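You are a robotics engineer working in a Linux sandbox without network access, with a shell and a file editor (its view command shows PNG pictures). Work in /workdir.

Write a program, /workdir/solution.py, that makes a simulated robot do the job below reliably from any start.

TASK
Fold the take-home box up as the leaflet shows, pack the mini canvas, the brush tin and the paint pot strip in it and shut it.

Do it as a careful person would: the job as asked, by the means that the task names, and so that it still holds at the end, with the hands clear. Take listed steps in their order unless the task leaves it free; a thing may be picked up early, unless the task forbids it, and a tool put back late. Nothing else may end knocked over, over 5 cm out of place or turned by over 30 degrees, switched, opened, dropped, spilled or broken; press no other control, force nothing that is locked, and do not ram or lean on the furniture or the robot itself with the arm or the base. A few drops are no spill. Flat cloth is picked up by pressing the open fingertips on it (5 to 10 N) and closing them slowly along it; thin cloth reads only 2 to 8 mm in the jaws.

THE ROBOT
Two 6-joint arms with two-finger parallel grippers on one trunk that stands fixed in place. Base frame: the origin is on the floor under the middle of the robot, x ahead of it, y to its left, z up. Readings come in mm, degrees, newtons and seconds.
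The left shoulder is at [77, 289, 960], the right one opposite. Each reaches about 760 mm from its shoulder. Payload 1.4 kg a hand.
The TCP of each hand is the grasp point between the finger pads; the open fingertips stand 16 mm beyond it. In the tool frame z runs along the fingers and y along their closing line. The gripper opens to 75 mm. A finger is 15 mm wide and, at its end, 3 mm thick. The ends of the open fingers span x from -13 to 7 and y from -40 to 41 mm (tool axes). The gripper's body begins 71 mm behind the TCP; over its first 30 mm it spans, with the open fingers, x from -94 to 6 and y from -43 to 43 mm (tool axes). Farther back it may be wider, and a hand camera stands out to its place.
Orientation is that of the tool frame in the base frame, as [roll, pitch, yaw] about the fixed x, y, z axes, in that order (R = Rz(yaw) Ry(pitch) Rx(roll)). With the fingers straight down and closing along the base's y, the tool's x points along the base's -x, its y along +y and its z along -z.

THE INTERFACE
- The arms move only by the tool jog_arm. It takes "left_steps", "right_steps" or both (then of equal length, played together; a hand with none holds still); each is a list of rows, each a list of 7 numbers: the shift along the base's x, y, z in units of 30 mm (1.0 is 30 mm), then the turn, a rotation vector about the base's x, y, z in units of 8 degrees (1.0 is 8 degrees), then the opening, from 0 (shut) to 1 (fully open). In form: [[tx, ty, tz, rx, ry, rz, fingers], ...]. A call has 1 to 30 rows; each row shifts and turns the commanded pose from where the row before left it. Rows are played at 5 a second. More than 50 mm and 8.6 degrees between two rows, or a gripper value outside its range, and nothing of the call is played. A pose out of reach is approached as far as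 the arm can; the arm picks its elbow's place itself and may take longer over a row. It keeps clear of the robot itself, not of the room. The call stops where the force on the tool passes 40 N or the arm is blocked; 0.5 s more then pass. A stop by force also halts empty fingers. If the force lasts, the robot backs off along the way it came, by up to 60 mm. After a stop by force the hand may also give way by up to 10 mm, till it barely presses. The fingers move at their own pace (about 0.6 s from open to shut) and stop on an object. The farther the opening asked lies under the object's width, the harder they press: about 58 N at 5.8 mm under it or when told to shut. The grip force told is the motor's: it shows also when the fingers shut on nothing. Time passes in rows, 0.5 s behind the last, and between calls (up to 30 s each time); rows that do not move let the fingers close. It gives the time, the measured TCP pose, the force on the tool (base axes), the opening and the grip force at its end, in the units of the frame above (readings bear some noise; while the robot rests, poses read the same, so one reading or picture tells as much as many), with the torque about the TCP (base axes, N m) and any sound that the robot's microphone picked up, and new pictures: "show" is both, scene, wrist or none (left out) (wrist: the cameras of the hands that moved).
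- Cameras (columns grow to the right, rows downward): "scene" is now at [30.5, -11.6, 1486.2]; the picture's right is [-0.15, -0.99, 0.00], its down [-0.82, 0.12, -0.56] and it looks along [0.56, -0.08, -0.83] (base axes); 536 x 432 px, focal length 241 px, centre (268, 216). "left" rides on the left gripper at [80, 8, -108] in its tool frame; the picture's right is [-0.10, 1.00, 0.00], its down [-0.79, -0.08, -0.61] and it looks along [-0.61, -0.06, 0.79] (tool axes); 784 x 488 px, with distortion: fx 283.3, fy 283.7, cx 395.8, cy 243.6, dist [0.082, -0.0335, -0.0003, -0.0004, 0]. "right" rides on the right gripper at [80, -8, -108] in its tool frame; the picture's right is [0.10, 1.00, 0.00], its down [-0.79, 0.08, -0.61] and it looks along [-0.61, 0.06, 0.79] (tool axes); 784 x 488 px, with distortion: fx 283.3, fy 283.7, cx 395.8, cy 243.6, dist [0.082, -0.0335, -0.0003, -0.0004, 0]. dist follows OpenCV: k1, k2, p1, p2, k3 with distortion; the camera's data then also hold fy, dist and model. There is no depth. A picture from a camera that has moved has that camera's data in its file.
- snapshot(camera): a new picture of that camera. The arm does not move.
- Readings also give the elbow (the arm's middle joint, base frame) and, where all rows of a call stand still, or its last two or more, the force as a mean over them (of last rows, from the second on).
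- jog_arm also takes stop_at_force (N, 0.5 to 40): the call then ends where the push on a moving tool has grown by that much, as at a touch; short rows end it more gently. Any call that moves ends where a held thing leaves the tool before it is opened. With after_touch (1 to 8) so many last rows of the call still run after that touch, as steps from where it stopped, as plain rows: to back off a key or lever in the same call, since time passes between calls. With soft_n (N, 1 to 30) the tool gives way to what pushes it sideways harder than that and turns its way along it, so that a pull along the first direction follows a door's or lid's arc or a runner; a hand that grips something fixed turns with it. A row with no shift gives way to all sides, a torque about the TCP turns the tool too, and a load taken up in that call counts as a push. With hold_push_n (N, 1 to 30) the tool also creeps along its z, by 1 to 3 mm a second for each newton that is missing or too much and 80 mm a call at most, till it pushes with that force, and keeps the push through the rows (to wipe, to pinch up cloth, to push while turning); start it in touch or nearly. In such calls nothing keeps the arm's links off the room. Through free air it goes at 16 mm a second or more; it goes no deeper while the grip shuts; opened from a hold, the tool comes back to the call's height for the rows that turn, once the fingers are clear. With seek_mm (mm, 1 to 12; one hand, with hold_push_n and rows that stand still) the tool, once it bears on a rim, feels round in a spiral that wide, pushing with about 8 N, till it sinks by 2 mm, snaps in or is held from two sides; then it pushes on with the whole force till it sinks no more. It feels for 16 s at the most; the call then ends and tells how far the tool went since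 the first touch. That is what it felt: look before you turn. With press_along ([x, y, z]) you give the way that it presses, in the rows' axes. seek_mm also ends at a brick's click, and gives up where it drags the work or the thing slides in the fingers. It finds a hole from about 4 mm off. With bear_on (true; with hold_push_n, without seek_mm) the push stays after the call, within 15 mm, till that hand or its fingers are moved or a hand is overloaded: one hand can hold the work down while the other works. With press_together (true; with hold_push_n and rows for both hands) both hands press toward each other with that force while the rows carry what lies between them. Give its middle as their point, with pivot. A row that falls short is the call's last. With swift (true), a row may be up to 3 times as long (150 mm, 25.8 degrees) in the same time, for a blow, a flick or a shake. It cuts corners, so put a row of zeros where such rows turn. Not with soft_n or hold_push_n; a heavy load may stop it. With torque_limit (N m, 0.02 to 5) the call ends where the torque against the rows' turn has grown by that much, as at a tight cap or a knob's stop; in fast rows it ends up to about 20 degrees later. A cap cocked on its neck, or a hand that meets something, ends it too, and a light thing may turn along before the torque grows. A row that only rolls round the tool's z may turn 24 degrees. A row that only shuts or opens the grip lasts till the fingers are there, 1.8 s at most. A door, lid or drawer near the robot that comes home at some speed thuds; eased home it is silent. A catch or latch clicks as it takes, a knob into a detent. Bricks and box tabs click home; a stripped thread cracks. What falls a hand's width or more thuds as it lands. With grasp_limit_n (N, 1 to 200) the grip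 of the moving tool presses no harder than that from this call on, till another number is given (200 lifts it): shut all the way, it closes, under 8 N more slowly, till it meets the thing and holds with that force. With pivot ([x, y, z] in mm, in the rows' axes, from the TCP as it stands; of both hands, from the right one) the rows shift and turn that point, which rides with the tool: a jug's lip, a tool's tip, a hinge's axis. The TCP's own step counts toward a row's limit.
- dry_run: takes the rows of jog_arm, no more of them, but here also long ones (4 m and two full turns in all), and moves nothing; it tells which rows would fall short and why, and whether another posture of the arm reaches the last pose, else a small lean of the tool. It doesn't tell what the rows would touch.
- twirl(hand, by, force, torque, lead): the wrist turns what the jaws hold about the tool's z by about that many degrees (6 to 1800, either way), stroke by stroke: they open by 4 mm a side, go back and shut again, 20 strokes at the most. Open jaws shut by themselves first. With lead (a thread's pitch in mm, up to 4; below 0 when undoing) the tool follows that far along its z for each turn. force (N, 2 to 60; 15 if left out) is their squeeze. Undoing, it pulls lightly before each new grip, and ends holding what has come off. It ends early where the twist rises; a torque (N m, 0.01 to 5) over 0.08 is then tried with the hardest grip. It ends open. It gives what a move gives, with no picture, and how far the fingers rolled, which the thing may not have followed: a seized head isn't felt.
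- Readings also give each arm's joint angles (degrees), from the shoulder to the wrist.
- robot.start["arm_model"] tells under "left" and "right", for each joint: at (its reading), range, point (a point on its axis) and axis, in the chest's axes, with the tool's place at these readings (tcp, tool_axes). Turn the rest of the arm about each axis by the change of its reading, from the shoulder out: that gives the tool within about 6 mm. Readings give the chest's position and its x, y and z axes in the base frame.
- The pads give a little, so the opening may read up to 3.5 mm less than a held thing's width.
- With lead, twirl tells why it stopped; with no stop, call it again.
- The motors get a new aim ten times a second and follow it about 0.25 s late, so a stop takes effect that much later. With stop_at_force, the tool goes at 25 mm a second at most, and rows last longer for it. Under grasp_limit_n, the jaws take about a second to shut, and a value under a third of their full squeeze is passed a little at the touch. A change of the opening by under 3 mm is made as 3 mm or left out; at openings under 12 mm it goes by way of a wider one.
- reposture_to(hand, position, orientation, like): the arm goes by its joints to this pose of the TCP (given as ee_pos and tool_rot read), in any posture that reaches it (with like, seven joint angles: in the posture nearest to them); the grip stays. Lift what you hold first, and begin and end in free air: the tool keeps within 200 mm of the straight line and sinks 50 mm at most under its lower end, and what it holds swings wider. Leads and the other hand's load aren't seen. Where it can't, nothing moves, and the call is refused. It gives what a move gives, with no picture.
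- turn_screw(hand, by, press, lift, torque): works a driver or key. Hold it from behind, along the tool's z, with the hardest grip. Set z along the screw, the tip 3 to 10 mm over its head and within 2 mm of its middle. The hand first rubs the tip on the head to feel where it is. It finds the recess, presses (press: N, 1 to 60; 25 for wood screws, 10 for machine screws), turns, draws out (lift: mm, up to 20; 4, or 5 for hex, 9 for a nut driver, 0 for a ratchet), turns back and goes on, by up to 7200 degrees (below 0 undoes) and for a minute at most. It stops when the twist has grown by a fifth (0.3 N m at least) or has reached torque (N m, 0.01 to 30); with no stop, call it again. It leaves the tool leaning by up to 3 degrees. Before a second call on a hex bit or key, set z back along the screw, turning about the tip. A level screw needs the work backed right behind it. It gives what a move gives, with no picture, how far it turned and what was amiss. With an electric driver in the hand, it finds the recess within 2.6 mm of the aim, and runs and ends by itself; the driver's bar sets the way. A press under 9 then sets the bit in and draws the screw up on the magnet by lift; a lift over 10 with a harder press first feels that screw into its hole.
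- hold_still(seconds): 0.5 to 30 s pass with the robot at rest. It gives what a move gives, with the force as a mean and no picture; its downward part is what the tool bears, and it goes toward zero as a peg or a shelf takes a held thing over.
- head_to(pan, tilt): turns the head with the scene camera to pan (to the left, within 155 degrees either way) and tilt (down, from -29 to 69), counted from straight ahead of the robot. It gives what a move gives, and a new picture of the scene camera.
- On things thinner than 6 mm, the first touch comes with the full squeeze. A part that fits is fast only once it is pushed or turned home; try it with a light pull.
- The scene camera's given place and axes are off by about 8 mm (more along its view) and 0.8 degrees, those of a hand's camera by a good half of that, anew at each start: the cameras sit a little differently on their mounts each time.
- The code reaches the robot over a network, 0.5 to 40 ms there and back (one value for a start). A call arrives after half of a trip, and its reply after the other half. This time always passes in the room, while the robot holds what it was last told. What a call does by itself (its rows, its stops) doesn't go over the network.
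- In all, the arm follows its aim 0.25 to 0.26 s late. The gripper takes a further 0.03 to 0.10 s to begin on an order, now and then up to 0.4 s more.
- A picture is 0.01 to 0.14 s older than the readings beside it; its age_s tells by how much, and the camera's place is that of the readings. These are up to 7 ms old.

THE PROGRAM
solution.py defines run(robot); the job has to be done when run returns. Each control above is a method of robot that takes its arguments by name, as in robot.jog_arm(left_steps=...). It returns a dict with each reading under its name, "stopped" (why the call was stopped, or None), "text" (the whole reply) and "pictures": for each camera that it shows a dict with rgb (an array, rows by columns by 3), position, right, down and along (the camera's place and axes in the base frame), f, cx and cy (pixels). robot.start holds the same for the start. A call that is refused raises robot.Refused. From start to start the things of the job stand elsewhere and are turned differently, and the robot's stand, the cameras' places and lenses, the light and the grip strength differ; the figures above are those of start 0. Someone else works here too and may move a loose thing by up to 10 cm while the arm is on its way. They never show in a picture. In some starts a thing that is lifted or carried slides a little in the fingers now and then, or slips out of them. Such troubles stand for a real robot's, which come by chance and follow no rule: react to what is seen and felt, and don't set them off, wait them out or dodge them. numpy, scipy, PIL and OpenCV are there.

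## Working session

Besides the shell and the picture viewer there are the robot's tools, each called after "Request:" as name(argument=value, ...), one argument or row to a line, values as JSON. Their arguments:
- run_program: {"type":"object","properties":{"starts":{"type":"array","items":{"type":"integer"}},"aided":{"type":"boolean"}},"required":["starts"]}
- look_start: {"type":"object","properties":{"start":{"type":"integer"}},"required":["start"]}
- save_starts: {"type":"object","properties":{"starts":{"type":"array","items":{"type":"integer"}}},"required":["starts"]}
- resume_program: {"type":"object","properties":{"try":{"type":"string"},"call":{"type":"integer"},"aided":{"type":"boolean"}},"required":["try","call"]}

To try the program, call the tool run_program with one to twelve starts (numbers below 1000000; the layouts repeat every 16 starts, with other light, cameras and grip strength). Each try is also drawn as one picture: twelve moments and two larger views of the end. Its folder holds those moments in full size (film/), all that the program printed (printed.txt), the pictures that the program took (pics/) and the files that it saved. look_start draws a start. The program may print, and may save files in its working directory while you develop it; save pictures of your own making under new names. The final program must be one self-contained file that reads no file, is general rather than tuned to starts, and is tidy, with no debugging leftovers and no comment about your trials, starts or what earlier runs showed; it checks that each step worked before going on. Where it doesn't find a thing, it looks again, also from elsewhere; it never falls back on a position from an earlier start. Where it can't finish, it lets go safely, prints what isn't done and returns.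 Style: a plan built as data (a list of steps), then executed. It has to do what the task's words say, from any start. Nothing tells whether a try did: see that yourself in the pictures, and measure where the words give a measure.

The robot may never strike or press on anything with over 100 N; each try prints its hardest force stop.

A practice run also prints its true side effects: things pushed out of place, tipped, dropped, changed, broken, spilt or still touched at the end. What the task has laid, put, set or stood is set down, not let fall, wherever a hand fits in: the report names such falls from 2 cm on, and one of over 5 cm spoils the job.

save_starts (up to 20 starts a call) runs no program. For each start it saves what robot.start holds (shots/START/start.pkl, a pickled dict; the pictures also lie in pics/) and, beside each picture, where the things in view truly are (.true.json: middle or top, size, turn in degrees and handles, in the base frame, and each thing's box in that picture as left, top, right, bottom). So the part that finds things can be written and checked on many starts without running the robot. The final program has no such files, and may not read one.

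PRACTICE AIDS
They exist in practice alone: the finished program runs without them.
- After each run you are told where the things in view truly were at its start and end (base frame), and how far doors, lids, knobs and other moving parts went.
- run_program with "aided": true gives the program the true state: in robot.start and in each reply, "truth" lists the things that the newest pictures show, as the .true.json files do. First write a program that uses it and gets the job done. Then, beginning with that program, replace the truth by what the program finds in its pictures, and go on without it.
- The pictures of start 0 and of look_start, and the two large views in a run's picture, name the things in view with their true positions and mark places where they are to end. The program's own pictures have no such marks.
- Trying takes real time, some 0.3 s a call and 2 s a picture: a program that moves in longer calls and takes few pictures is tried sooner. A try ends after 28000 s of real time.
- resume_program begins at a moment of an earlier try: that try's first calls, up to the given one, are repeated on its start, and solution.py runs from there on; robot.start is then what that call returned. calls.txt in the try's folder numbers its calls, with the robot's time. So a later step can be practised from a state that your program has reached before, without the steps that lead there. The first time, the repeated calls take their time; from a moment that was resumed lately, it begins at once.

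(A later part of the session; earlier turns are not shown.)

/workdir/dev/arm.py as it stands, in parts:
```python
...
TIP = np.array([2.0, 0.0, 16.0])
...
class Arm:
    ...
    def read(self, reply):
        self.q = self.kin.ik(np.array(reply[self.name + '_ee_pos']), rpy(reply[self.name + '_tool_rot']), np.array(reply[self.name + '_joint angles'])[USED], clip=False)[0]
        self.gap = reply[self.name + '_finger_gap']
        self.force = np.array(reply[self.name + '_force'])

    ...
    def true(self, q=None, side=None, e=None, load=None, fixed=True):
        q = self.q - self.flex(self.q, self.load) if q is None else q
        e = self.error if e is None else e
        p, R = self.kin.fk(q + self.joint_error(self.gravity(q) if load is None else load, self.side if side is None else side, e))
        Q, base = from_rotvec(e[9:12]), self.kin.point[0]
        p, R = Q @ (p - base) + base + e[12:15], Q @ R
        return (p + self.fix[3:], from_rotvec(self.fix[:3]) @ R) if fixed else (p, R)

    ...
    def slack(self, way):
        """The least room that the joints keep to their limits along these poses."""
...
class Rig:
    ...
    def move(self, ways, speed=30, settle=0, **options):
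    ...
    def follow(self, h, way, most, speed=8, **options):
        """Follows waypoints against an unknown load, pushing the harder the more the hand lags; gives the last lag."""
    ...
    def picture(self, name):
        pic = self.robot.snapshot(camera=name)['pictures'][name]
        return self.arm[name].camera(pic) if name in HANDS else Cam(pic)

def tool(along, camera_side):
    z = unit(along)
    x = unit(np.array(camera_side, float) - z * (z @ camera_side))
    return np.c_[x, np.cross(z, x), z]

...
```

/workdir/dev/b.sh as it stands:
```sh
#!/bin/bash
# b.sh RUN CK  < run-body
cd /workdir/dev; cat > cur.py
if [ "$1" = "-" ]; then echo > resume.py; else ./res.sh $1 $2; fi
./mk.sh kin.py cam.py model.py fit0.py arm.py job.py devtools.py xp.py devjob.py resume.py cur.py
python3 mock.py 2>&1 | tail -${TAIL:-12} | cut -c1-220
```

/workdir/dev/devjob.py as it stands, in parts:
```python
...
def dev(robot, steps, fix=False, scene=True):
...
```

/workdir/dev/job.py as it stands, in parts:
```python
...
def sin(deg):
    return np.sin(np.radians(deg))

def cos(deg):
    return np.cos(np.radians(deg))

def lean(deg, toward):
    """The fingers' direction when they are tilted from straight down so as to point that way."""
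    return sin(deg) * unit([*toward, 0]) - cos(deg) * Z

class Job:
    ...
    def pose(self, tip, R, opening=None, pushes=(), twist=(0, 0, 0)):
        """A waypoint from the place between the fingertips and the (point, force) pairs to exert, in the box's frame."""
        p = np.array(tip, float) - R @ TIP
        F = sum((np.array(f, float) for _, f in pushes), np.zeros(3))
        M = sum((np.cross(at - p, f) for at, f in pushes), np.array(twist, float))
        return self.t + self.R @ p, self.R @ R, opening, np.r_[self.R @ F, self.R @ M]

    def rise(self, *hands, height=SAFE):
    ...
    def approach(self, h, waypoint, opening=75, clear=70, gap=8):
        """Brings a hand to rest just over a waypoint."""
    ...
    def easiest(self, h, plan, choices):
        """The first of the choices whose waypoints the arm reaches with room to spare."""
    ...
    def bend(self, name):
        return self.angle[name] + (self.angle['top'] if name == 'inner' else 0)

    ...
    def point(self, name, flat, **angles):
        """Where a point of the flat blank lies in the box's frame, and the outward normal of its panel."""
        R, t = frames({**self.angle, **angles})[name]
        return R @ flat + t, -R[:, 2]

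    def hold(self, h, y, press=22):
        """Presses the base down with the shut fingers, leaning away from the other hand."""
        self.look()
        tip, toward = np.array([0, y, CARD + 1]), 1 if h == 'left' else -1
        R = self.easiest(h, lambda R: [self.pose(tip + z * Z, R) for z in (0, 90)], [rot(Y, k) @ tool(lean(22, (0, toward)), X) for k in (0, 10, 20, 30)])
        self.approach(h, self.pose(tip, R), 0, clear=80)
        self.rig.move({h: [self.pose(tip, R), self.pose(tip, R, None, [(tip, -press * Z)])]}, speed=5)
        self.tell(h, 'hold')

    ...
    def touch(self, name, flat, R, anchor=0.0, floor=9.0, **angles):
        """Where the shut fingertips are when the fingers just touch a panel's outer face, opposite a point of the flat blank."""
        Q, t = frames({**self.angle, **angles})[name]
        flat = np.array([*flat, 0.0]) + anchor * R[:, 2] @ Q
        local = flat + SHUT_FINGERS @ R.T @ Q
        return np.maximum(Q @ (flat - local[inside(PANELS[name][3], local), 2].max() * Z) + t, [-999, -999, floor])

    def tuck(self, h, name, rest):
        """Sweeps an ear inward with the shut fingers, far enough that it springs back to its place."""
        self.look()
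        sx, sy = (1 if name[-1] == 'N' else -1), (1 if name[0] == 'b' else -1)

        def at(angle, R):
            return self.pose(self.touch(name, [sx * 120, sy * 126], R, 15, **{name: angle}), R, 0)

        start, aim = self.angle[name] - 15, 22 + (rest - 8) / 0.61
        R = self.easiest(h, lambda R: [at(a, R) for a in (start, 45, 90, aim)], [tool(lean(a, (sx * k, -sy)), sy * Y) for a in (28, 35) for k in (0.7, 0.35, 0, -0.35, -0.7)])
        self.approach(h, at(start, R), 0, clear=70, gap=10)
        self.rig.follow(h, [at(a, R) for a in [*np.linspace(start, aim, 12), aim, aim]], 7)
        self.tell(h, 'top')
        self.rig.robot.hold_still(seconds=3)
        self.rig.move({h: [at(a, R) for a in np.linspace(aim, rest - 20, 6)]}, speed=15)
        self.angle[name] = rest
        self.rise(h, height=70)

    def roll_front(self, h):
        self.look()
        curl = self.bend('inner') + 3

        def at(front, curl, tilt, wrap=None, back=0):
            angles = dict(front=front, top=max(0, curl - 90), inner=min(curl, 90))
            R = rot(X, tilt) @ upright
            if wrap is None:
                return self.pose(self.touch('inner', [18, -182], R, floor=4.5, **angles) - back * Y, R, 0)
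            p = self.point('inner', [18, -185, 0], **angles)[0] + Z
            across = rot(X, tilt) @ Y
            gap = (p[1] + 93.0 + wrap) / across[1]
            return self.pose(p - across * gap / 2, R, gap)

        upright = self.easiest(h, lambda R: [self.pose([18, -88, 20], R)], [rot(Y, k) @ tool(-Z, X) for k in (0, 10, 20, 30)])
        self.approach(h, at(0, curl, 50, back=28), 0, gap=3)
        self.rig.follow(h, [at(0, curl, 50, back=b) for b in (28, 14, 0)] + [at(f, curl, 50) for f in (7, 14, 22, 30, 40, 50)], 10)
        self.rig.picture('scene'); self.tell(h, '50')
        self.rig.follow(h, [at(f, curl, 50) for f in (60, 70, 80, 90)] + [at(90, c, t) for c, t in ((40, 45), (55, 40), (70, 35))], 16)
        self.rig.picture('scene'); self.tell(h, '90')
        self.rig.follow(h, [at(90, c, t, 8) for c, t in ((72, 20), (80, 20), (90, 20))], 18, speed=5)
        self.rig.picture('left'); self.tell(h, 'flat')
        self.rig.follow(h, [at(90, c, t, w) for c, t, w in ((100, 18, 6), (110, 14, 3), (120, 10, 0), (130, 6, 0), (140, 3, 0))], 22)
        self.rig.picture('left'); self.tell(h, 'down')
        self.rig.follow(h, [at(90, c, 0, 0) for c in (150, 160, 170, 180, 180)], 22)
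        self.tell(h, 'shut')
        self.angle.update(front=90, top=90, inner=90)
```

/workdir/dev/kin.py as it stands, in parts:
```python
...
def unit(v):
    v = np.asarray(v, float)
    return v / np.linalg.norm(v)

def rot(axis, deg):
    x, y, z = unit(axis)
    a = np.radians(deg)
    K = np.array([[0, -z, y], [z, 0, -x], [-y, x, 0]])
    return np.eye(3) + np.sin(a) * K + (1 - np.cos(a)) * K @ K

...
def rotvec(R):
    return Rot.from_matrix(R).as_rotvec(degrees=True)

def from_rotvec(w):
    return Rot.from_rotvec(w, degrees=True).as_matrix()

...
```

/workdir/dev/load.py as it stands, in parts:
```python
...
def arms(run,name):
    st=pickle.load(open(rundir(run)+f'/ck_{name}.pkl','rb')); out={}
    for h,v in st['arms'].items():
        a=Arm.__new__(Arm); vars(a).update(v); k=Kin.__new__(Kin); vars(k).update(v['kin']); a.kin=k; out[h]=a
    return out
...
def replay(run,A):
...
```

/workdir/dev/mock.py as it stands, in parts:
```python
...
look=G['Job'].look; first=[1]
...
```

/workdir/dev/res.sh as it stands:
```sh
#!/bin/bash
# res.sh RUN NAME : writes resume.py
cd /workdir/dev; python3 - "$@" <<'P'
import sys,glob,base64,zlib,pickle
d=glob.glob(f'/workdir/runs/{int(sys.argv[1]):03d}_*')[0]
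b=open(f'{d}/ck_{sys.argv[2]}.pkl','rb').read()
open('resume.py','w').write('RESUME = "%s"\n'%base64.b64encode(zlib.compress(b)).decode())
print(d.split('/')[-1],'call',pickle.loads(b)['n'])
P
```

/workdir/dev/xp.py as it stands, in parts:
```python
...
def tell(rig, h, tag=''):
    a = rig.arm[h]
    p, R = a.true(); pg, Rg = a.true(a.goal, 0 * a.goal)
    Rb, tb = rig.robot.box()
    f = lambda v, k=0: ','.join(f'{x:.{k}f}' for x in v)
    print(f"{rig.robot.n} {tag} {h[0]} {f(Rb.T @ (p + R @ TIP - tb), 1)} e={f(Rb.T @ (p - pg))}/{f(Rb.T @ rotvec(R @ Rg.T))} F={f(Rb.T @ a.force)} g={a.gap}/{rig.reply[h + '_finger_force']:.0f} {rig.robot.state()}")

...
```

Request:
resume_program(
  try="027_start3",
  call=87,
  aided=true,
)

```text
start 3: the program ran to its end; ended at 448 s after 146 calls; force stops 0; side effects: kit box is still touched; picture: runs/030_start3/film.png
truly, at the start (base frame, mm): take-home box middle [417.0, -124.0, 731.0], turned 177.0 degrees; mini canvas middle [399.0, 162.0, 738.0], turned -160.0 degrees; take-home box inside top [417.0, -126.0, 733.0], turned 177.0 degrees; brush tin middle [417.0, 246.0, 738.0], turned 3.0 degrees; paint pot strip middle [281.0, 88.0, 739.0], turned -134.0 degrees; take-home box inner wall middle [427.0, 54.0, 731.0], turned to -0.0 degrees (shut 90.0, open 0.0); take-home box right side middle [304.0, -118.0, 731.0], turned to 0.0 degrees (shut 90.0, open 0.0); take-home box wall top middle [425.0, 24.0, 731.0], turned to -0.0 degrees (shut 90.0, open 0.0); take-home box right front ear middle [311.0, 0.0, 731.0], turned to -0.0 degrees (shut 90.0, open 0.0); take-home box front wall middle [423.0, -6.0, 731.0], turned to -0.0 degrees (shut 90.0, open 0.0); take-home box right back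 ear middle [298.0, -235.0, 731.0], turned to 0.0 degrees (shut 90.0, open 0.0); take-home box back wall middle [411.0, -242.0, 731.0], turned to -0.0 degrees (shut 90.0, open 0.0); take-home box left front ear middle [536.0, -12.0, 731.0], turned to -0.0 degrees (shut 90.0, open 0.0); take-home box left side middle [530.0, -130.0, 731.0], turned to 0.0 degrees (shut 90.0, open 0.0); box leaflet middle [657.0, 44.0, 863.0], turned -90.0 degrees; take-home box right lid wing middle [302.0, -353.0, 731.0], turned to 0.0 degrees (shut 90.0, open 0.0)
truly, at the end (base frame, mm): take-home box middle [405.0, -177.0, 731.0], turned 173.0 degrees; mini canvas middle [399.0, 162.0, 738.0], turned -160.0 degrees; take-home box inside top [404.0, -179.0, 733.0], turned 173.0 degrees; brush tin middle [417.0, 246.0, 738.0], turned 3.0 degrees; paint pot strip middle [281.0, 88.0, 739.0], turned -134.0 degrees; take-home box front wall middle [419.0, -60.0, 732.0], turned to 0.6 degrees (shut 90.0, open 0.0); take-home box wall top middle [422.0, -30.0, 732.0], turned to -1.3 degrees (shut 90.0, open 0.0); take-home box right front ear middle [327.0, -49.0, 757.0], turned to -1.0 degrees (shut 90.0, open 0.0); take-home box back wall middle [390.0, -295.0, 732.0], turned to 0.2 degrees (shut 90.0, open 0.0); take-home box inner wall middle [426.0, -3.0, 742.0], turned to 23.3 degrees (shut 90.0, open 0.0); take-home box left side middle [499.0, -189.0, 757.0], turned to 71.7 degrees (shut 90.0, open 0.0); take-home box left front ear middle [497.0, -75.0, 762.0], turned to 34.4 degrees (shut 90.0, open 0.0); take-home box right side middle [313.0, -166.0, 758.0], turned to 78.4 degrees (shut 90.0, open 0.0); take-home box left back ear middle [484.0, -305.0, 757.0], turned to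 1.3 degrees (shut 90.0, open 0.0); take-home box right back ear middle [299.0, -283.0, 757.0], turned to -1.0 degrees (shut 90.0, open 0.0); take-home box lid middle [377.0, -407.0, 732.0], turned to -0.2 degrees (shut 90.0, open 0.0)
truly, parts that move: take-home box inner wall turns from 90 (shut) to 0 (open) degrees: -0 at the start, -0.1 to 56.5 on the way, 23.3 at the end; take-home box right side turns from 90 (shut) to 0 (open) degrees: 0 at the start, 0 to 135.1 on the way, 78.4 at the end; take-home box wall top turns from 90 (shut) to 0 (open) degrees: -0 at the start, -1.3 to 14.3 on the way, -1.3 at the end; take-home box right front ear turns from 90 (shut) to 0 (open) degrees: -0 at the start, -1.7 to 10.3 on the way, -1 at the end; take-home box front wall turns from 90 (shut) to 0 (open) degrees: -0 at the start, -3.4 to 2.1 on the way, 0.6 at the end; take-home box right back ear turns from 90 (shut) to 0 (open) degrees: 0 at the start, -1.7 to 13.9 on the way, -1 at the end; take-home box back wall turns from 90 (shut) to 0 (open) degrees: -0 at the start, -4.6 to 0.9 on the way, 0.2 at the end; take-home box left front ear turns from 90 (shut) to 0 (open) degrees: -0 at the start, -1.2 to 106.9 on the way, 34.4 at the end
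F=1,0,1 g=0.0/36 
203 f=[-0.  2. -1.] l 18.7,-188.5,3.6 e=1,-4,-1/-1,-1,-0 F=2,-3,2 g=0.0/36 inner=23
204 f=[-0.  2. -0.] l 18.5,-184.5,11.3 e=1,-2,-5/-1,-1,-0 F=-1,-1,-2 g=0.0/36 front=2 top=4 inner=28
205 f=[0. 1. 1.] l 18.2,-177.3,22.6 e=1,1,-6/-1,-0,-0 F=-3,-0,-3 g=0.0/36 top=9 inner=36
206 f=[0. 2. 2.] l 18.0,-176.7,35.2 e=-0,-5,-7/-2,-1,0 F=1,-0,-4 g=0.0/36 top=12 inner=42
207 f=[0. 3. 2.] l 18.1,-169.1,51.3 e=-0,-5,-2/-1,-1,0 F=1,-3,-2 g=0.0/36 top=14 inner=56
208 f=[0. 2. 1.] l 18.7,-147.5,73.4 e=0,6,7/1,-0,-0 F=-1,1,-2 g=0.0/37 front=1 top=-1 inner=23
209 f=[-0.  1.  1.] l 18.9,-135.5,82.3 e=0,6,6/1,0,-1 F=0,-0,-1 g=0.0/36 
210 50 l 18.9,-135.5,82.3 e=0,6,6/1,0,-1 F=0,-0,-1 g=0.0/36 
211 f=[-0.  1.  0.] l 19.2,-121.5,91.1 e=1,6,7/1,0,-1 F=0,0,-2 g=0.0/36 
212 f=[-0.  1. -0.] l 17.2,-111.1,94.2 e=-1,2,6/1,0,-0 F=3,-2,0 g=0.0/36 
213 f=[-0.  1. -1.] l 17.3,-96.3,93.0 e=-1,1,2/0,0,-0 F=3,-2,1 g=0.0/37 
214 f=[-0.  1. -1.] l 19.2,-81.7,90.2 e=1,-1,0/-0,-0,-0 F=3,-2,2 g=0.0/36 
215 f=[-0.  1. -1.] l 18.0,-72.5,87.2 e=-0,1,1/-0,0,-0 F=3,-3,1 g=0.0/37 
216 f=[-0.  1. -1.] l 18.5,-66.1,81.8 e=0,2,1/0,-0,-0 F=3,-2,0 g=0.0/36 
217 f=[ 0.  1. -1.] l 16.2,-61.9,76.0 e=-2,2,2/0,0,-0 F=2,-2,0 g=0.0/36 
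218 90 l 16.2,-61.9,76.0 e=-2,2,2/0,0,-0 F=2,-2,0 g=0.0/36 
219 f=[ 0.  1. -0.] l 16.2,-79.4,66.5 e=-2,1,-0/0,0,0 F=5,-3,1 g=43.2/0 
220 f=[ 0.  1. -0.] l 15.9,-79.5,61.9 e=-3,0,0/-0,0,0 F=2,-2,1 g=43.2/0 
221 f=[ 1.  0. -0.] l 14.6,-77.5,58.3 e=-4,2,3/0,0,0 F=0,-0,2 g=46.2/0 
222 flat l 14.6,-77.5,58.3 e=-4,2,3/0,0,0 F=0,-0,2 g=46.2/0 
223 f=[ 0.  0. -0.] l 20.5,-76.5,50.3 e=2,1,-1/0,-0,-0 F=3,-3,0 g=43.2/0 
224 f=[ 0.  0. -0.] l 18.5,-76.5,47.5 e=0,-0,1/-0,-0,0 F=4,-3,1 g=40.2/0 
225 f=[ 0.  0. -0.] l 18.0,-73.3,43.1 e=-0,2,0/0,-0,0 F=4,-3,0 g=35.2/0 
226 f=[ 0.  0. -0.] l 18.6,-76.7,38.7 e=0,-0,0/-0,-0,0 F=5,-4,-1 g=32.2/0 
227 f=[ 0.  0. -0.] l 18.6,-77.3,33.7 e=0,1,-0/-0,-0,0 F=4,-5,1 g=29.2/0 
228 down l 18.6,-77.3,33.7 e=0,1,-0/-0,-0,0 F=4,-5,1 g=29.2/0 
229 f=[ 0.  0. -0.] l 18.3,-80.1,29.4 e=-0,0,-1/0,-0,1 F=4,-4,-0 g=25.2/0 
230 f=[ 1. -0.  0.] l 14.0,-78.7,26.6 e=-4,4,-0/0,0,1 F=-6,4,-1 g=20.2/0 
231 f=[ 1. -1.  0.] l 16.6,-81.8,24.5 e=-2,3,1/-0,0,0 F=-5,5,-2 g=15.2/0 
232 f=[ 1. -1.  0.] l 19.1,-87.9,22.3 e=1,0,1/-1,-1,0 F=-5,5,-2 g=10.2/0 
233 f=[ 1. -1.  0.] l 18.7,-87.8,22.0 e=0,0,0/-0,-0,0 F=-5,5,-1 g=10.2/0 
233 shut l 18.7,-87.8,22.0 e=0,0,0/-0,-0,0 F=-5,5,-1 g=10.2/0 
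CKPT r 233
sideN=78 sideF=72 fearF=34 top=-1 inner=23 box=405,-177,731,173,0
```

```bash
cd /workdir; head -22 runs/030_start3/printed.txt | cut -c1-170; cat > dev/lg.py <<'E'
exec(open('/workdir/dev/load.py').read())
run,a,b,h=int(sys.argv[1]),int(sys.argv[2]),int(sys.argv[3]),sys.argv[4]
keys=sys.argv[5:]
A=arms(28,'e')
for d,B,ang in replay(run,A):
    if a<=d['n']<=b and B:
        arm=A[h]; p,R=arm.true(); pg,Rg=arm.true(arm.goal,0*arm.goal)
        f=lambda v:','.join(f'{x:.0f}' for x in v)
        print(d['n'],d['call'][:4],f(B[0].T@(p+R@TIP-B[1])),'e',f(B[0].T@(p-pg)),'z',f(100*B[0].T@R[:,2]),'F',f(B[0].T@arm.force),' '.join(f'{k}={ang[k]:.0f}' for k in keys))
E
python3 dev/lg.py 30 108 128 right sideN bearN
```

```text
94 dragged r 8.0,14.8,2.7 e=-5,-4,-0/0,1,0 F=-1,-3,0 g=75.0/0 sideN=77 sideF=76 box=401,-172,731,173,0
stroke inner from -0 to 44 tilt 44 lean 0 side -1 score 8
101 top r 20.7,-170.3,21.4 e=1,-2,-2/1,1,0 F=0,-1,20 g=47.7/7 top=5 inner=43 box=402,-174,732,173,0
CKPT i 103
   choice 0 25
109 hold l 1.3,-60.3,0.4 e=1,-1,-3/-1,-0,0 F=0,2,19 g=0.0/36 top=-1 inner=21 box=404,-175,731,173,0
   choice 0 31
126 top r 62.4,57.8,30.0 e=-4,-3,1/-1,2,-1 F=-0,0,2 g=0.0/39 sideN=135 fearN=-2 bearN=-2
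   choice 0 31
146 top r -66.6,56.5,27.5 e=-0,-4,-2/-1,1,0 F=-0,-1,3 g=0.0/39 sideN=78 sideF=132 bearN=0
   choice 0 42
157 hold r -1.9,31.3,3.0 e=-2,1,-1/1,0,0 F=1,2,28 g=0.0/39 sideF=78
   choice 0 30
174 top l 61.1,-60.4,26.7 e=-4,1,-1/-1,2,1 F=-0,-0,1 g=0.0/36 bearN=-1 box=406,-176,731,173,0
   choice 0 26
194 top l -64.4,-52.8,28.8 e=2,9,1/1,0,-0 F=5,-3,1 g=0.0/36 fearF=67 top=1 box=404,-177,731,173,0
CKPT e 197
   choice 1 33
201 f=[ 0.  1. -0.] l 12.8,-215.2,6.0 e=-4,-2,2/-1,0,0 F=1,-1,1 g=0.0/36 sideF=72 fearF=34
202 f=[ 0.  1. -1.] l 18.5,-198.2,5.5 e=1,0,1/-0,-0,-1 F=1,0,1 g=0.0/36 
203 f=[-0.  2. -1.] l 18.7,-188.5,3.6 e=1,-4,-1/-1,-1,-0 F=2,-3,2 g=0.0/36 inner=23
204 f=[-0.  2. -0.] l 18.5,-184.5,11.3 e=1,-2,-5/-1,-1,-0 F=-1,-1,-2 g=0.0/36 front=2 top=4 inner=28
108 jog_ 106,139,147 e -1,0,-7 z -18,-1,-98 F -1,-0,1 sideN=77 bearN=-1
109 jog_ 106,140,147 e -1,0,-7 z -18,-1,-98 F -3,-1,-0 sideN=77 bearN=-1
110 jog_ 152,113,67 e 12,3,-4 z 28,-37,-89 F 0,-1,1 sideN=77 bearN=-1
111 jog_ 145,111,16 e 5,1,-5 z 26,-38,-89 F -0,-1,1 sideN=77 bearN=-1
112 jog_ 140,109,18 e 0,-1,-3 z 25,-39,-89 F 0,-0,0 sideN=77 bearN=-1
113 jog_ 140,109,10 e 1,-0,-1 z 25,-39,-89 F -0,-0,2 sideN=77 bearN=-1
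114 jog_ 125,117,15 e 1,-2,0 z 25,-40,-88 F 2,-1,2 sideN=77 bearN=3
115 jog_ 120,124,18 e 4,-2,1 z 26,-40,-88 F 3,-1,2 sideN=78 bearN=4
116 jog_ 113,129,21 e 4,-1,3 z 27,-39,-88 F 4,-0,1 sideN=82 bearN=7
117 jog_ 103,132,23 e 4,-1,2 z 27,-39,-88 F 4,-2,1 sideN=90 bearN=9
118 jog_ 92,132,26 e 5,1,2 z 27,-39,-88 F 3,-0,1 sideN=98 bearN=13
119 jog_ 86,129,30 e 12,7,3 z 29,-38,-88 F 5,2,1 sideN=102 bearN=13
120 jog_ 75,122,33 e 10,11,4 z 28,-36,-89 F 5,6,3 sideN=112 bearN=14
121 jog_ 71,95,36 e 12,-2,5 z 29,-41,-87 F 6,2,3 sideN=119 bearN=4
122 jog_ 60,77,35 e 1,-7,4 z 25,-43,-87 F 6,2,3 sideN=135 bearN=-1
123 jog_ 59,66,35 e -2,-5,5 z 24,-42,-87 F 1,2,2 sideN=135 bearN=-1
124 jog_ 61,56,32 e -5,-4,4 z 23,-42,-88 F 1,2,1 sideN=135 bearN=-2
125 jog_ 61,56,32 e -5,-4,3 z 23,-42,-88 F 0,1,2 sideN=135 bearN=-2
126 jog_ 62,56,32 e -4,-4,3 z 23,-42,-88 F -0,0,2 sideN=135 bearN=-2
127 hold 62,56,32 e -4,-4,3 z 23,-42,-88 F -1,2,2 sideN=135 bearN=-2
128 jog_ 90,122,26 e 6,-5,1 z 27,-41,-87 F -2,-0,-0 sideN=102 bearN=6
```

```bash
cd /workdir/dev; python3 - <<'E'
s=open('job.py').read()
a=s.index('    def tuck(self'); b=s.index('    def roll_front(self')
s=s[:a]+'''    def tuck(self, h, name, rest):
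        """Sweeps an ear inward with the shut fingers, far enough that it springs back to its place."""
        self.look()
        sx, sy, side = (1 if name[-1] == 'N' else -1), (1 if name[0] == 'b' else -1), 'side' + name[-1]

        def at(angle, first, last):
            s = np.clip((angle - 40) / 70, 0, 1)
            R = from_rotvec(s * rotvec(last @ first.T)) @ first
            wall = np.interp(angle, [0, 15, 105, 135], [self.angle[side], 90, 90, 71])
            return self.pose(self.touch(name, [sx * (100 + 6 * s), sy * (134 - 4 * s)], R, **{name: angle, side: wall}), R, 0)

        start, aim = self.angle[name] - 14, 22 + (rest - 8) / 0.61
        firsts = [tool(lean(a, (-sx * k, -sy)), -sx * X + sy * Y * j) for a, k, j in ((30, 0.6, 0), (32, 0.9, 1.2), (28, 0.3, 0), (30, 0, 0), (36, 0, 0), (36, -0.2, 0))]
        first = self.easiest(h, lambda R: [at(a, R, R) for a in (start, 40)], firsts)
        last = self.easiest(h, lambda R: [at(a, first, R) for a in (40, 75, 110, aim)], [tool(lean(a, (sx * k, -sy)), sy * Y) for a in (28, 35) for k in (0.7, 0.35, 0, -0.35, -0.7)])
        self.approach(h, at(start, first, last), 0, clear=70, gap=10)
        self.rig.follow(h, [at(a, first, last) for a in [*np.linspace(start, aim, 12), aim, aim]], 7)
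        self.tell(h, 'top')
        self.rig.robot.hold_still(seconds=3)
        self.rig.move({h: [at(a, last, last) for a in np.linspace(aim, rest - 16, 5)]}, speed=15)
        self.angle.update({name: rest, side: 70})
        self.rise(h, height=70)

'''+s[b:]
open('job.py','w').write(s)
E
TAIL=30 ./b.sh 30 i <<'E'
STEPS=[('park','right'),('hold','left',-60),('tuck','right','bearN',82),('tuck','right','bearF',82),('release','left'),('hold','right',45),('tuck','left','fearN',82),('tuck','left','fearF',82),('ck','e'),(verbose,1),('roll_front','left'),('ck','r')]
def run(robot): dev(robot, STEPS)
E
```

```text
030_start3 call 103
   choice 0 25
   choice 1 -9
   choice 0 -5
Traceback (most recent call last):
  File "/workdir/dev/mock.py", line 60, in <module>
    t=time.time(); G['run'](Fake()); print(f'mock ok: sim {T[0]:.0f}s cpu {time.time()-t:.1f}s')
                   ~~~~~~~~^^^^^^^^
  File "solution.py", line 961, in run
    def run(robot): dev(robot, STEPS)
                    ~~~^^^^^^^^^^^^^^
  File "solution.py", line 951, in dev
    getattr(job, step[0])(*step[1:])
    ~~~~~~~~~~~~~~~~~~~~~^^^^^^^^^^^
  File "solution.py", line 759, in tuck
    self.approach(h, at(start, first, last), 0, clear=70, gap=10)
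    ~~~~~~~~~~~~~^^^^^^^^^^^^^^^^^^^^^^^^^^^^^^^^^^^^^^^^^^^^^^^^
  File "solution.py", line 609, in approach
    self.rig.swing({h: (np.r_[p[:2], max(p[2] + gap, TABLE + clear + 16)], R, opening)})
    ~~~~~~~~~~~~~~^^^^^^^^^^^^^^^^^^^^^^^^^^^^^^^^^^^^^^^^^^^^^^^^^^^^^^^^^^^^^^^^^^^^^^
  File "solution.py", line 502, in swing
    raise Trouble(f'the {h} hand cannot reach {np.round(p)} {q}')
x.Trouble: the right hand cannot reach [ 270. -295.  816.] [  -9.7  -24.6  169.7   14.6   65.6 -125. ]
```

```bash
cd /workdir/dev; cat > r4.py <<'E'
exec(open('/workdir/dev/load.py').read()); exec(open('/workdir/dev/job.py').read())
A=arms(28,'e')
for h in A: print(h,A[h].kin.point[0],A[h].kin.range.T)
for xc in (405,):
  Rb,tb=rot(Z,178),np.array([xc,-180,730.])
  for h,sx,sy in (('right',1,1),('right',-1,1),('left',1,-1),('left',-1,-1)):
    print(xc,h,sx,sy,'rows: inward lean, along lean; cols: camera azimuth from facing-the-ear (0) to away from box (90), 135, 180')
    for inw,al in ((25,0),(25,20),(12,0),(12,20),(0,0),(0,25),(-12,25)):
        row=[]
        for az in (-30,0,30,60,90,135,180):
            z=unit([-sx*np.tan(np.radians(inw)),-sy*np.tan(np.radians(al)),-1])
            R=tool(z,-sx*X*cos(az)+sy*Y*sin(az))
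            row.append(min(A[h].slack([(tb+Rb@(np.array(tip)-R@TIP),Rb@R)]) for tip in ([sx*112,sy*134,12],[sx*60,sy*125,20])))
        print('  ',inw,al,np.round(row).astype(int))
E
python3 r4.py
```

```text
left [ 60.  300.1 919. ] [[-148.  -88.    2.  -88.    2. -118.]
 [ 173.  118.  175.   88.  178.  118.]]
right [  60.  -299.9  919. ] [[-148.  -88.    2.  -88.    2. -118.]
 [ 173.  118.  175.   88.  178.  118.]]
405 right 1 1 rows: inward lean, along lean; cols: camera azimuth from facing-the-ear (0) to away from box (90), 135, 180
   25 0 [-27 -61 -17  -6  -1   5   8]
   25 20 [-18 -58 -39  -6  -2   7  13]
   12 0 [-30 -60 -21   6  12  19  22]
   12 20 [-18 -53 -43  -9  12  21  26]
   0 0 [-31 -60 -23  11  24  32  35]
   0 25 [-15 -46 -51 -15  20  35  40]
   -12 25 [-14 -44 -51 -13  23  38  36]
405 right -1 1 rows: inward lean, along lean; cols: camera azimuth from facing-the-ear (0) to away from box (90), 135, 180
   25 0 [-90 -90 -90 -90 -90 -14 -59]
   25 20 [-90 -90 -90 -90 -90 -20 -50]
   12 0 [-90 -90 -90   4  13 -10 -59]
   12 20 [-90 -90 -90   1  11 -22 -52]
   0 0 [ 29  27  29  33  37 -10 -59]
   0 25 [ 21  21  24  29  26 -24 -53]
   -12 25 [ 46  46  48  52  26 -21 -58]
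405 left 1 -1 rows: inward lean, along lean; cols: camera azimuth from facing-the-ear (0) to away from box (90), 135, 180
   25 0 [-34   1  34  63  61  60  60]
   25 20 [-35   1  30  41  44  46  40]
   12 0 [-35  -2  30  51  48  46  49]
   12 20 [-36  -4  26  46  51  54  50]
   0 0 [-38  -5  26  37  33  30  34]
   0 25 [-40 -10  19  49  55  59  56]
   -12 25 [-47 -17  14  47  52  49  50]
405 left -1 -1 rows: inward lean, along lean; cols: camera azimuth from facing-the-ear (0) to away from box (90), 135, 180
   25 0 [-90 -90 -90 -90 -90 -90 -90]
   25 20 [-90 -90 -90 -90 -90 -90 -90]
   12 0 [-90 -90 -90 -90 -90 -90 -90]
   12 20 [-90 -90 -90 -90 -90 -90 -31]
   0 0 [-90 -90 -90 -90 -90 -90 -90]
   0 25 [-90 -90 -90 -90   5  19 -25]
   -12 25 [ 47  38  34  40  51  23 -20]
```

```bash
cd /workdir/dev; python3 - <<'E'
s=open('job.py').read()
a=s.index('        firsts = [tool(lean(a'); b=s.index('        self.approach(h, at(start, first, last)')
s=s[:a]+'''        leans = [lean(a, (sx * k, -sy)) for k in (0, 0.3, 0.6) for a in (35, 42)]
        first = self.easiest(h, lambda R: [at(a, R, R) for a in (start, 40)], [tool(z, X) for z in leans])
        last = self.easiest(h, lambda R: [at(a, first, R) for a in (40, 75, 110, aim)], [tool(lean(30, (sx * k, -sy)), X if sx > 0 else sy * Y) for k in (0.4, 0, 0.8)])
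'''+s[b:]
s=s.replace("sy * (134 - 4 * s)]","sy * (135 - 5 * s)]")
open('job.py','w').write(s)
E
TAIL=30 ./b.sh 30 i <<'E'
STEPS=[('park','right'),('hold','left',-60),('tuck','right','bearN',82),('tuck','right','bearF',82),('release','left'),('hold','right',45),('tuck','left','fearN',82),('tuck','left','fearF',82),('ck','e'),(verbose,1),('roll_front','left'),('ck','r')]
def run(robot): dev(robot, STEPS)
E
```

```text
030_start3 call 103
   choice 0 25
   choice 0 24
   choice 0 43
   choice 0 26
   choice 0 37
   choice 0 42
  near: ('hold', 'right', 45) [('r fing bearF', 0)]
   choice 0 40
   choice 0 40
   choice 3 26
   choice 0 46
   choice 1 34

mock ok: sim 178s cpu 2.2s
```

```bash
cd /workdir/dev; sed -i 's/tip, toward = np.array(\[0, y, CARD + 1\])/tip, toward = np.array([14, y, CARD + 1])/' job.py
TAIL=30 ./b.sh 30 i <<'E' | grep -v choice
STEPS=[('park','right'),('hold','left',-60),('tuck','right','bearN',82),('tuck','right','bearF',82),('release','left'),('hold','right',28),('tuck','left','fearN',82),('tuck','left','fearF',82),('ck','e'),(verbose,1),('roll_front','left'),('ck','r')]
def run(robot): dev(robot, STEPS)
E
```

```text
030_start3 call 103
  near: ('hold', 'right', 28) [('r body bearF', 8)]
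  near: ('tuck', 'left', 'fearF') [('l body other-body', 11)]

mock ok: sim 177s cpu 2.2s
```

Request:
resume_program(
  try="030_start3",
  call=103,
  aided=true,
)

```text
start 3: the program ran to its end; ended at 446 s after 130 calls; force stops 0; side effects: kit box is still touched; kit box inner is still touched; picture: runs/031_start3/film.png
truly, at the start (base frame, mm): take-home box middle [417.0, -124.0, 731.0], turned 177.0 degrees; mini canvas middle [399.0, 162.0, 738.0], turned -160.0 degrees; take-home box inside top [417.0, -126.0, 733.0], turned 177.0 degrees; brush tin middle [417.0, 246.0, 738.0], turned 3.0 degrees; paint pot strip middle [281.0, 88.0, 739.0], turned -134.0 degrees; take-home box inner wall middle [427.0, 54.0, 731.0], turned to -0.0 degrees (shut 90.0, open 0.0); take-home box right side middle [304.0, -118.0, 731.0], turned to 0.0 degrees (shut 90.0, open 0.0); take-home box wall top middle [425.0, 24.0, 731.0], turned to -0.0 degrees (shut 90.0, open 0.0); take-home box right front ear middle [311.0, 0.0, 731.0], turned to -0.0 degrees (shut 90.0, open 0.0); take-home box front wall middle [423.0, -6.0, 731.0], turned to -0.0 degrees (shut 90.0, open 0.0); take-home box right back ear middle [298.0, -235.0, 731.0], turned to 0.0 degrees (shut 90.0, open 0.0); take-home box back wall middle [411.0, -242.0, 731.0], turned to -0.0 degrees (shut 90.0, open 0.0); take-home box left front ear middle [536.0, -12.0, 731.0], turned to -0.0 degrees (shut 90.0, open 0.0); take-home box left side middle [530.0, -130.0, 731.0], turned to 0.0 degrees (shut 90.0, open 0.0); box leaflet middle [657.0, 44.0, 863.0], turned -90.0 degrees; take-home box right lid wing middle [302.0, -353.0, 731.0], turned to 0.0 degrees (shut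 90.0, open 0.0)
truly, at the end (base frame, mm): take-home box middle [404.0, -175.0, 731.0], turned 173.0 degrees; mini canvas middle [399.0, 162.0, 738.0], turned -160.0 degrees; take-home box inside top [404.0, -177.0, 733.0], turned 173.0 degrees; brush tin middle [417.0, 246.0, 738.0], turned 3.0 degrees; paint pot strip middle [281.0, 88.0, 739.0], turned -134.0 degrees; take-home box inner wall middle [411.0, -117.0, 792.0], turned to 67.7 degrees (shut 90.0, open 0.0); take-home box wall top middle [414.0, -90.0, 788.0], turned to 13.8 degrees (shut 90.0, open 0.0); take-home box front wall middle [415.0, -86.0, 758.0], turned to 95.2 degrees (shut 90.0, open 0.0); take-home box right front ear middle [347.0, -91.0, 764.0], turned to 114.0 degrees (shut 90.0, open 0.0); take-home box back wall middle [389.0, -292.0, 731.0], turned to 0.2 degrees (shut 90.0, open 0.0); take-home box right side middle [312.0, -164.0, 757.0], turned to 76.1 degrees (shut 90.0, open 0.0); take-home box left front ear middle [480.0, -107.0, 764.0], turned to 114.0 degrees (shut 90.0, open 0.0); take-home box left back ear middle [457.0, -274.0, 764.0], turned to 83.4 degrees (shut 90.0, open 0.0); take-home box left side middle [496.0, -186.0, 757.0], turned to 76.0 degrees (shut 90.0, open 0.0); take-home box right back ear middle [297.0, -280.0, 757.0], turned to -0.8 degrees (shut 90.0, open 0.0); take-home box lid middle [375.0, -404.0, 732.0], turned to -0.2 degrees (shut 90.0, open 0.0)
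truly, parts that move: take-home box inner wall turns from 90 (shut) to 0 (open) degrees: -0 at the start, -0.1 to 67.7 on the way, 67.7 at the end; take-home box right side turns from 90 (shut) to 0 (open) degrees: 0 at the start, 0 to 85.5 on the way, 76.1 at the end; take-home box wall top turns from 90 (shut) to 0 (open) degrees: -0 at the start, -0.6 to 13.8 on the way, 13.8 at the end; take-home box right front ear turns from 90 (shut) to 0 (open) degrees: -0 at the start, -0.9 to 140 on the way, 114 at the end; take-home box front wall turns from 90 (shut) to 0 (open) degrees: -0 at the start, -0.2 to 96.2 on the way, 95.2 at the end; take-home box right back ear turns from 90 (shut) to 0 (open) degrees: 0 at the start, -0.9 to 0 on the way, -0.8 at the end; take-home box back wall turns from 90 (shut) to 0 (open) degrees: -0 at the start, -0 to 0.2 on the way, 0.2 at the end; take-home box left front ear turns from 90 (shut) to 0 (open) degrees: -0 at the start, -0.1 to 144 on the way, 114 at the end
.9,65.3 e=-2,0,-0/-0,0,0 F=0,-1,-3 g=0.0/36 front=34
209 f=[-0.  2.  1.] l 14.2,-141.7,79.3 e=-3,1,4/0,1,-0 F=0,-1,-2 g=0.0/36 front=44
210 50 l 14.2,-141.7,79.3 e=-3,1,4/0,1,-0 F=0,-1,-2 g=0.0/36 
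211 f=[-0.  2.  1.] l 13.1,-126.6,91.4 e=-5,2,8/1,1,-0 F=0,-2,-1 g=0.0/36 front=54
212 f=[-0.  2. -0.] l 13.9,-112.0,97.4 e=-4,2,9/1,1,-0 F=3,-3,1 g=0.0/36 front=62
213 f=[ 0.  2. -1.] l 15.1,-97.4,93.5 e=-3,1,3/0,1,-0 F=3,-2,2 g=0.0/37 front=72
214 f=[ 0.  2. -1.] l 14.9,-81.7,93.3 e=-3,1,3/0,1,0 F=2,-3,0 g=0.0/36 fearN=86 fearF=86 front=81
215 f=[ 1.  2. -2.] l 15.4,-72.5,91.8 e=-2,1,5/1,0,-0 F=3,-2,2 g=0.0/36 fearN=88 fearF=89 front=87
216 f=[ 1.  2. -2.] l 16.5,-63.2,87.8 e=-1,5,7/1,1,-1 F=2,-2,2 g=0.0/36 fearN=98 fearF=99 front=93 inner=34
217 f=[ 0.  1. -3.] l 16.5,-57.2,82.4 e=-1,6,8/1,0,-1 F=2,-2,4 g=0.0/36 fearN=105 fearF=104 front=95 top=9 inner=38
218 90 l 16.5,-57.2,82.4 e=-1,6,8/1,0,-1 F=2,-2,4 g=0.0/36 
219 f=[ 0.  0. -3.] l 16.5,-65.5,77.6 e=-1,14,11/3,0,-1 F=3,-3,4 g=43.3/1 fearF=105 top=11 inner=42
220 f=[ 0. -0. -3.] l 16.9,-70.2,68.8 e=-1,9,7/2,0,-0 F=1,-0,7 g=43.4/1 sideF=71 fearN=107 fearF=107 top=12 inner=47
221 f=[ 0. -1. -5.] l 16.2,-71.3,65.4 e=-2,8,9/2,1,-0 F=0,0,7 g=46.7/2 sideN=72 fearN=108 fearF=108 inner=51
222 flat l 16.2,-71.3,65.4 e=-2,8,9/2,1,-0 F=0,0,7 g=46.7/2 
223 f=[-0. -1. -5.] l 17.6,-69.6,63.9 e=-0,8,13/2,-0,-0 F=4,-3,7 g=43.9/1 inner=53
224 f=[-1. -0. -8.] l 17.5,-68.2,63.4 e=-1,8,16/3,-0,-0 F=3,-4,10 g=40.2/2 sideF=72 fearN=110 fearF=110 inner=56
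225 f=[ -2.  -0. -12.] l 17.2,-66.6,62.5 e=-1,8,20/3,-1,-0 F=4,-3,13 g=35.4/1 sideN=73 fearN=111 fearF=111 inner=59
226 f=[ -2.  -0. -15.] l 16.8,-65.0,61.7 e=-1,11,23/4,-1,-0 F=5,-3,18 g=32.7/1 sideF=74 front=96 inner=61
227 f=[ -3.  -0. -20.] l 16.0,-64.4,61.0 e=-2,13,27/4,-1,0 F=5,-3,24 g=29.9/1 fearN=113 fearF=113 inner=63
228 down l 16.0,-64.4,61.0 e=-2,13,27/4,-1,0 F=5,-3,24 g=29.9/1 
229 f=[ -3.  -1. -21.] l 14.9,-63.2,60.7 e=-3,16,30/5,-0,0 F=5,-4,24 g=25.0/0 sideN=75 inner=65
230 f=[ -3.  -1. -22.] l 16.7,-62.7,58.0 e=-1,19,31/5,1,-0 F=2,3,26 g=21.8/4 sideF=75 inner=66
231 f=[ -4.  -2. -22.] l 16.2,-64.6,57.3 e=-1,19,33/5,1,-0 F=3,3,27 g=16.0/1 top=14
232 f=[ -4.  -2. -22.] l 15.7,-67.1,56.8 e=-2,20,35/5,1,-0 F=4,3,27 g=10.1/1 
233 f=[ -4.  -2. -22.] l 15.5,-67.3,56.6 e=-2,20,35/5,1,-0 F=4,3,28 g=9.8/0 inner=68
233 shut l 15.5,-67.3,56.6 e=-2,20,35/5,1,-0 F=4,3,28 g=9.8/0 
CKPT r 233
sideN=76 sideF=76 fearN=114 fearF=114 front=95 top=14 inner=68 box=404,-175,731,173,0
```

```bash
cd /workdir; head -26 runs/031_start3/printed.txt | grep -v choice| cut -c1-150; python3 dev/lg.py 31 111 124 right sideN bearN
```

```text
110 hold l 14.6,-60.8,0.1 e=0,-1,-4/-1,0,-0 F=1,1,18 g=0.0/36 sideN=77 sideF=75 inner=21 box=404,-175,731,173,0
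   ! 112  ["right hand out of reach, approached as far as the arm can: row 2 (row 2: the arm would meet the robot's body; short by 22.0 mm and 0.0 deg
   ! 113  ["right hand out of reach, approached as far as the arm can: row 1 (row 1: the arm would meet the robot's body; short by 16.0 mm and 3.0 deg
   ! 114  ["right hand out of reach, approached as far as the arm can: row 1 (row 1: the arm would meet the robot's body; short by 20.0 mm and 3.0 deg
   ! 115  ["right hand out of reach, approached as far as the arm can: row 1 (row 1: the arm would meet the robot's body; short by 14.0 mm and 2.0 deg
   ! 116  ["right hand out of reach, approached as far as the arm can: row 1 (row 1: the arm would meet the robot's body; short by 24.0 mm and 3.0 deg
   ! 117  ["right hand out of reach, approached as far as the arm can: row 1 (row 1: the arm would meet the robot's body; short by 46.0 mm and 8.0 deg
   ! 118  ["right hand out of reach, approached as far as the arm can: row 1 (row 1: the arm would meet the robot's body; short by 29.0 mm and 5.0 deg
   ! 119  ["right hand out of reach, approached as far as the arm can: row 1 (row 1: the arm would meet the robot's body; short by 28.0 mm and 5.0 deg
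   ! 120  ["right hand out of reach, approached as far as the arm can: row 1 (row 1: the arm would meet the robot's body; short by 26.0 mm and 4.0 deg
   ! 121  ["right hand out of reach, approached as far as the arm can: row 1 (row 1: the arm would meet the robot's body; short by 46.0 mm and 7.0 deg
   ! 122  ["right hand out of reach, approached as far as the arm can: row 1 (row 1: the arm would meet the robot's body; short by 39.0 mm and 6.0 deg
   ! 123  ["right hand out of reach, approached as far as the arm can: row 1 (row 1: the arm would meet the robot's body; short by 35.0 mm and 5.0 deg
   ! 124  ["right hand out of reach, approached as far as the arm can: row 1 (row 1: the arm would meet the robot's body; short by 33.0 mm and 4.0 deg
   ! 125  ["right hand out of reach, approached as far as the arm can: row 1 (row 1: the arm would meet the robot's body; short by 31.0 mm and 4.0 deg
   ! 126  ["right hand out of reach, approached as far as the arm can: row 1 (row 1: the arm would meet the robot's body; short by 28.0 mm and 4.0 deg
126 top r 167.5,118.8,34.2 e=1,1,-0/0,-0,0 F=-1,-0,4 g=0.0/36 
   ! 128  ["right hand out of reach, approached as far as the arm can: row 1 (row 1: the arm would meet the robot's body; short by 32.0 mm and 2.0 deg
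146 top r -64.6,58.0,28.6 e=0,0,-1/-1,-1,-0 F=2,1,1 g=0.0/36 sideF=69
157 hold r 13.6,29.1,3.4 e=-1,1,-0/-0,0,-0 F=-0,2,25 g=0.0/36 
111 jog_ 170,118,67 e 8,0,-6 z 2,-55,-84 F -0,-1,1 sideN=77 bearN=-1
112 jog_ 169,115,38 e 8,-3,19 z 1,-57,-82 F -1,-0,2 sideN=77 bearN=-1
113 jog_ 169,115,37 e 7,-2,28 z 1,-56,-83 F -1,-1,4 sideN=77 bearN=-1
114 jog_ 169,115,37 e 27,-20,28 z 1,-56,-83 F -2,-1,3 sideN=77 bearN=-1
115 jog_ 169,115,37 e 70,-24,22 z 1,-56,-83 F -1,-1,4 sideN=77 bearN=-1
116 jog_ 168,116,37 e 90,-21,22 z 0,-57,-82 F -1,-0,4 sideN=77 bearN=-1
117 jog_ 168,116,37 e 105,-14,22 z 0,-57,-82 F -2,-1,3 sideN=77 bearN=-1
118 jog_ 168,116,37 e 116,-4,20 z 0,-57,-82 F -2,-1,4 sideN=77 bearN=-1
119 jog_ 168,116,37 e 123,9,19 z 1,-57,-82 F -1,-0,4 sideN=77 bearN=-1
120 jog_ 168,116,37 e 126,21,18 z 1,-57,-82 F -1,0,3 sideN=77 bearN=-1
121 jog_ 168,116,37 e 126,32,16 z 1,-57,-82 F -2,-0,4 sideN=77 bearN=-1
122 jog_ 168,116,37 e 122,42,12 z 1,-57,-82 F -1,0,4 sideN=77 bearN=-1
123 jog_ 168,116,37 e 114,51,7 z 1,-57,-82 F -2,-1,4 sideN=77 bearN=-1
124 jog_ 168,116,37 e 106,59,7 z 1,-57,-82 F -2,-0,3 sideN=77 bearN=-1
```

```bash
cd /workdir/dev; python3 - <<'E'
s=open('job.py').read()
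a=s.index('    def roll_front(self'); 
s=s[:a]+'''    def roll_front(self, h):
        self.look()
        curl = self.bend('inner')

        def at(front, curl, tilt, out=33, wrap=None):
            top = np.interp(curl, [50, 90, 110, 180], [0, 9, 14, 90])
            angles = dict(front=front, top=top, inner=curl - top)
            R = rot(X, tilt) @ upright
            if wrap is None:
                return self.pose(self.touch('inner', [18, -151.4 - out], R, floor=4.5, **angles), R, 0)
            p = self.point('inner', [18, -151.4 - out, 0], **angles)[0] + Z
            across = rot(X, tilt) @ Y
            gap = (p[1] - self.point('front', [18, -135, 0], **angles)[0][1] + wrap) / across[1]
            return self.pose(p - across * gap / 2, R, gap)

        upright = self.easiest(h, lambda R: [self.pose([18, -88, 20], R)], [rot(Y, k) @ tool(-Z, X) for k in (0, 10, 20, 30)])
        self.approach(h, at(0, curl - 22, 50), 0, gap=3)
        self.rig.follow(h, [at(f, c, 50) for f, c in ((0, curl - 22), (0, curl), (3, 70), (6, 80), (9, 88), (15, 90), (22, 90), (30, 90), (38, 90), (46, 90))], 18)
        self.rig.picture('scene'); self.tell(h, '46')
        self.rig.follow(h, [at(f, 90, t) for f, t in ((54, 45), (62, 40), (70, 34), (77, 27), (82, 20))], 18)
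        self.rig.picture('scene'); self.tell(h, '82')
        self.rig.follow(h, [at(f, c, t, out, w) for f, c, t, out, w in ((82, 90, 20, 33, 8), (85, 95, 20, 33, 6), (87, 102, 18, 32, 3))], 18, speed=5)
        self.rig.picture('left'); self.tell(h, 'flat')
        self.rig.follow(h, [at(88, c, t, 31, 0) for c, t in ((110, 14), (120, 10), (130, 6), (140, 3))], 22)
        self.rig.picture('left'); self.tell(h, 'down')
        self.rig.follow(h, [at(90, c, 0, 31, 0) for c in (150, 160, 170, 180, 180)], 22)
        self.tell(h, 'shut')
        self.angle.update(front=90, top=90, inner=90)
'''
open('job.py','w').write(s)
E
TAIL=30 ./b.sh 29 e2 <<'E' | grep -v choice
STEPS=[(verbose,1),('roll_front','left'),('ck','r')]
def run(robot): dev(robot, STEPS)
E
```

```text
029_start3 call 198

mock ok: sim 37s cpu 0.5s
```

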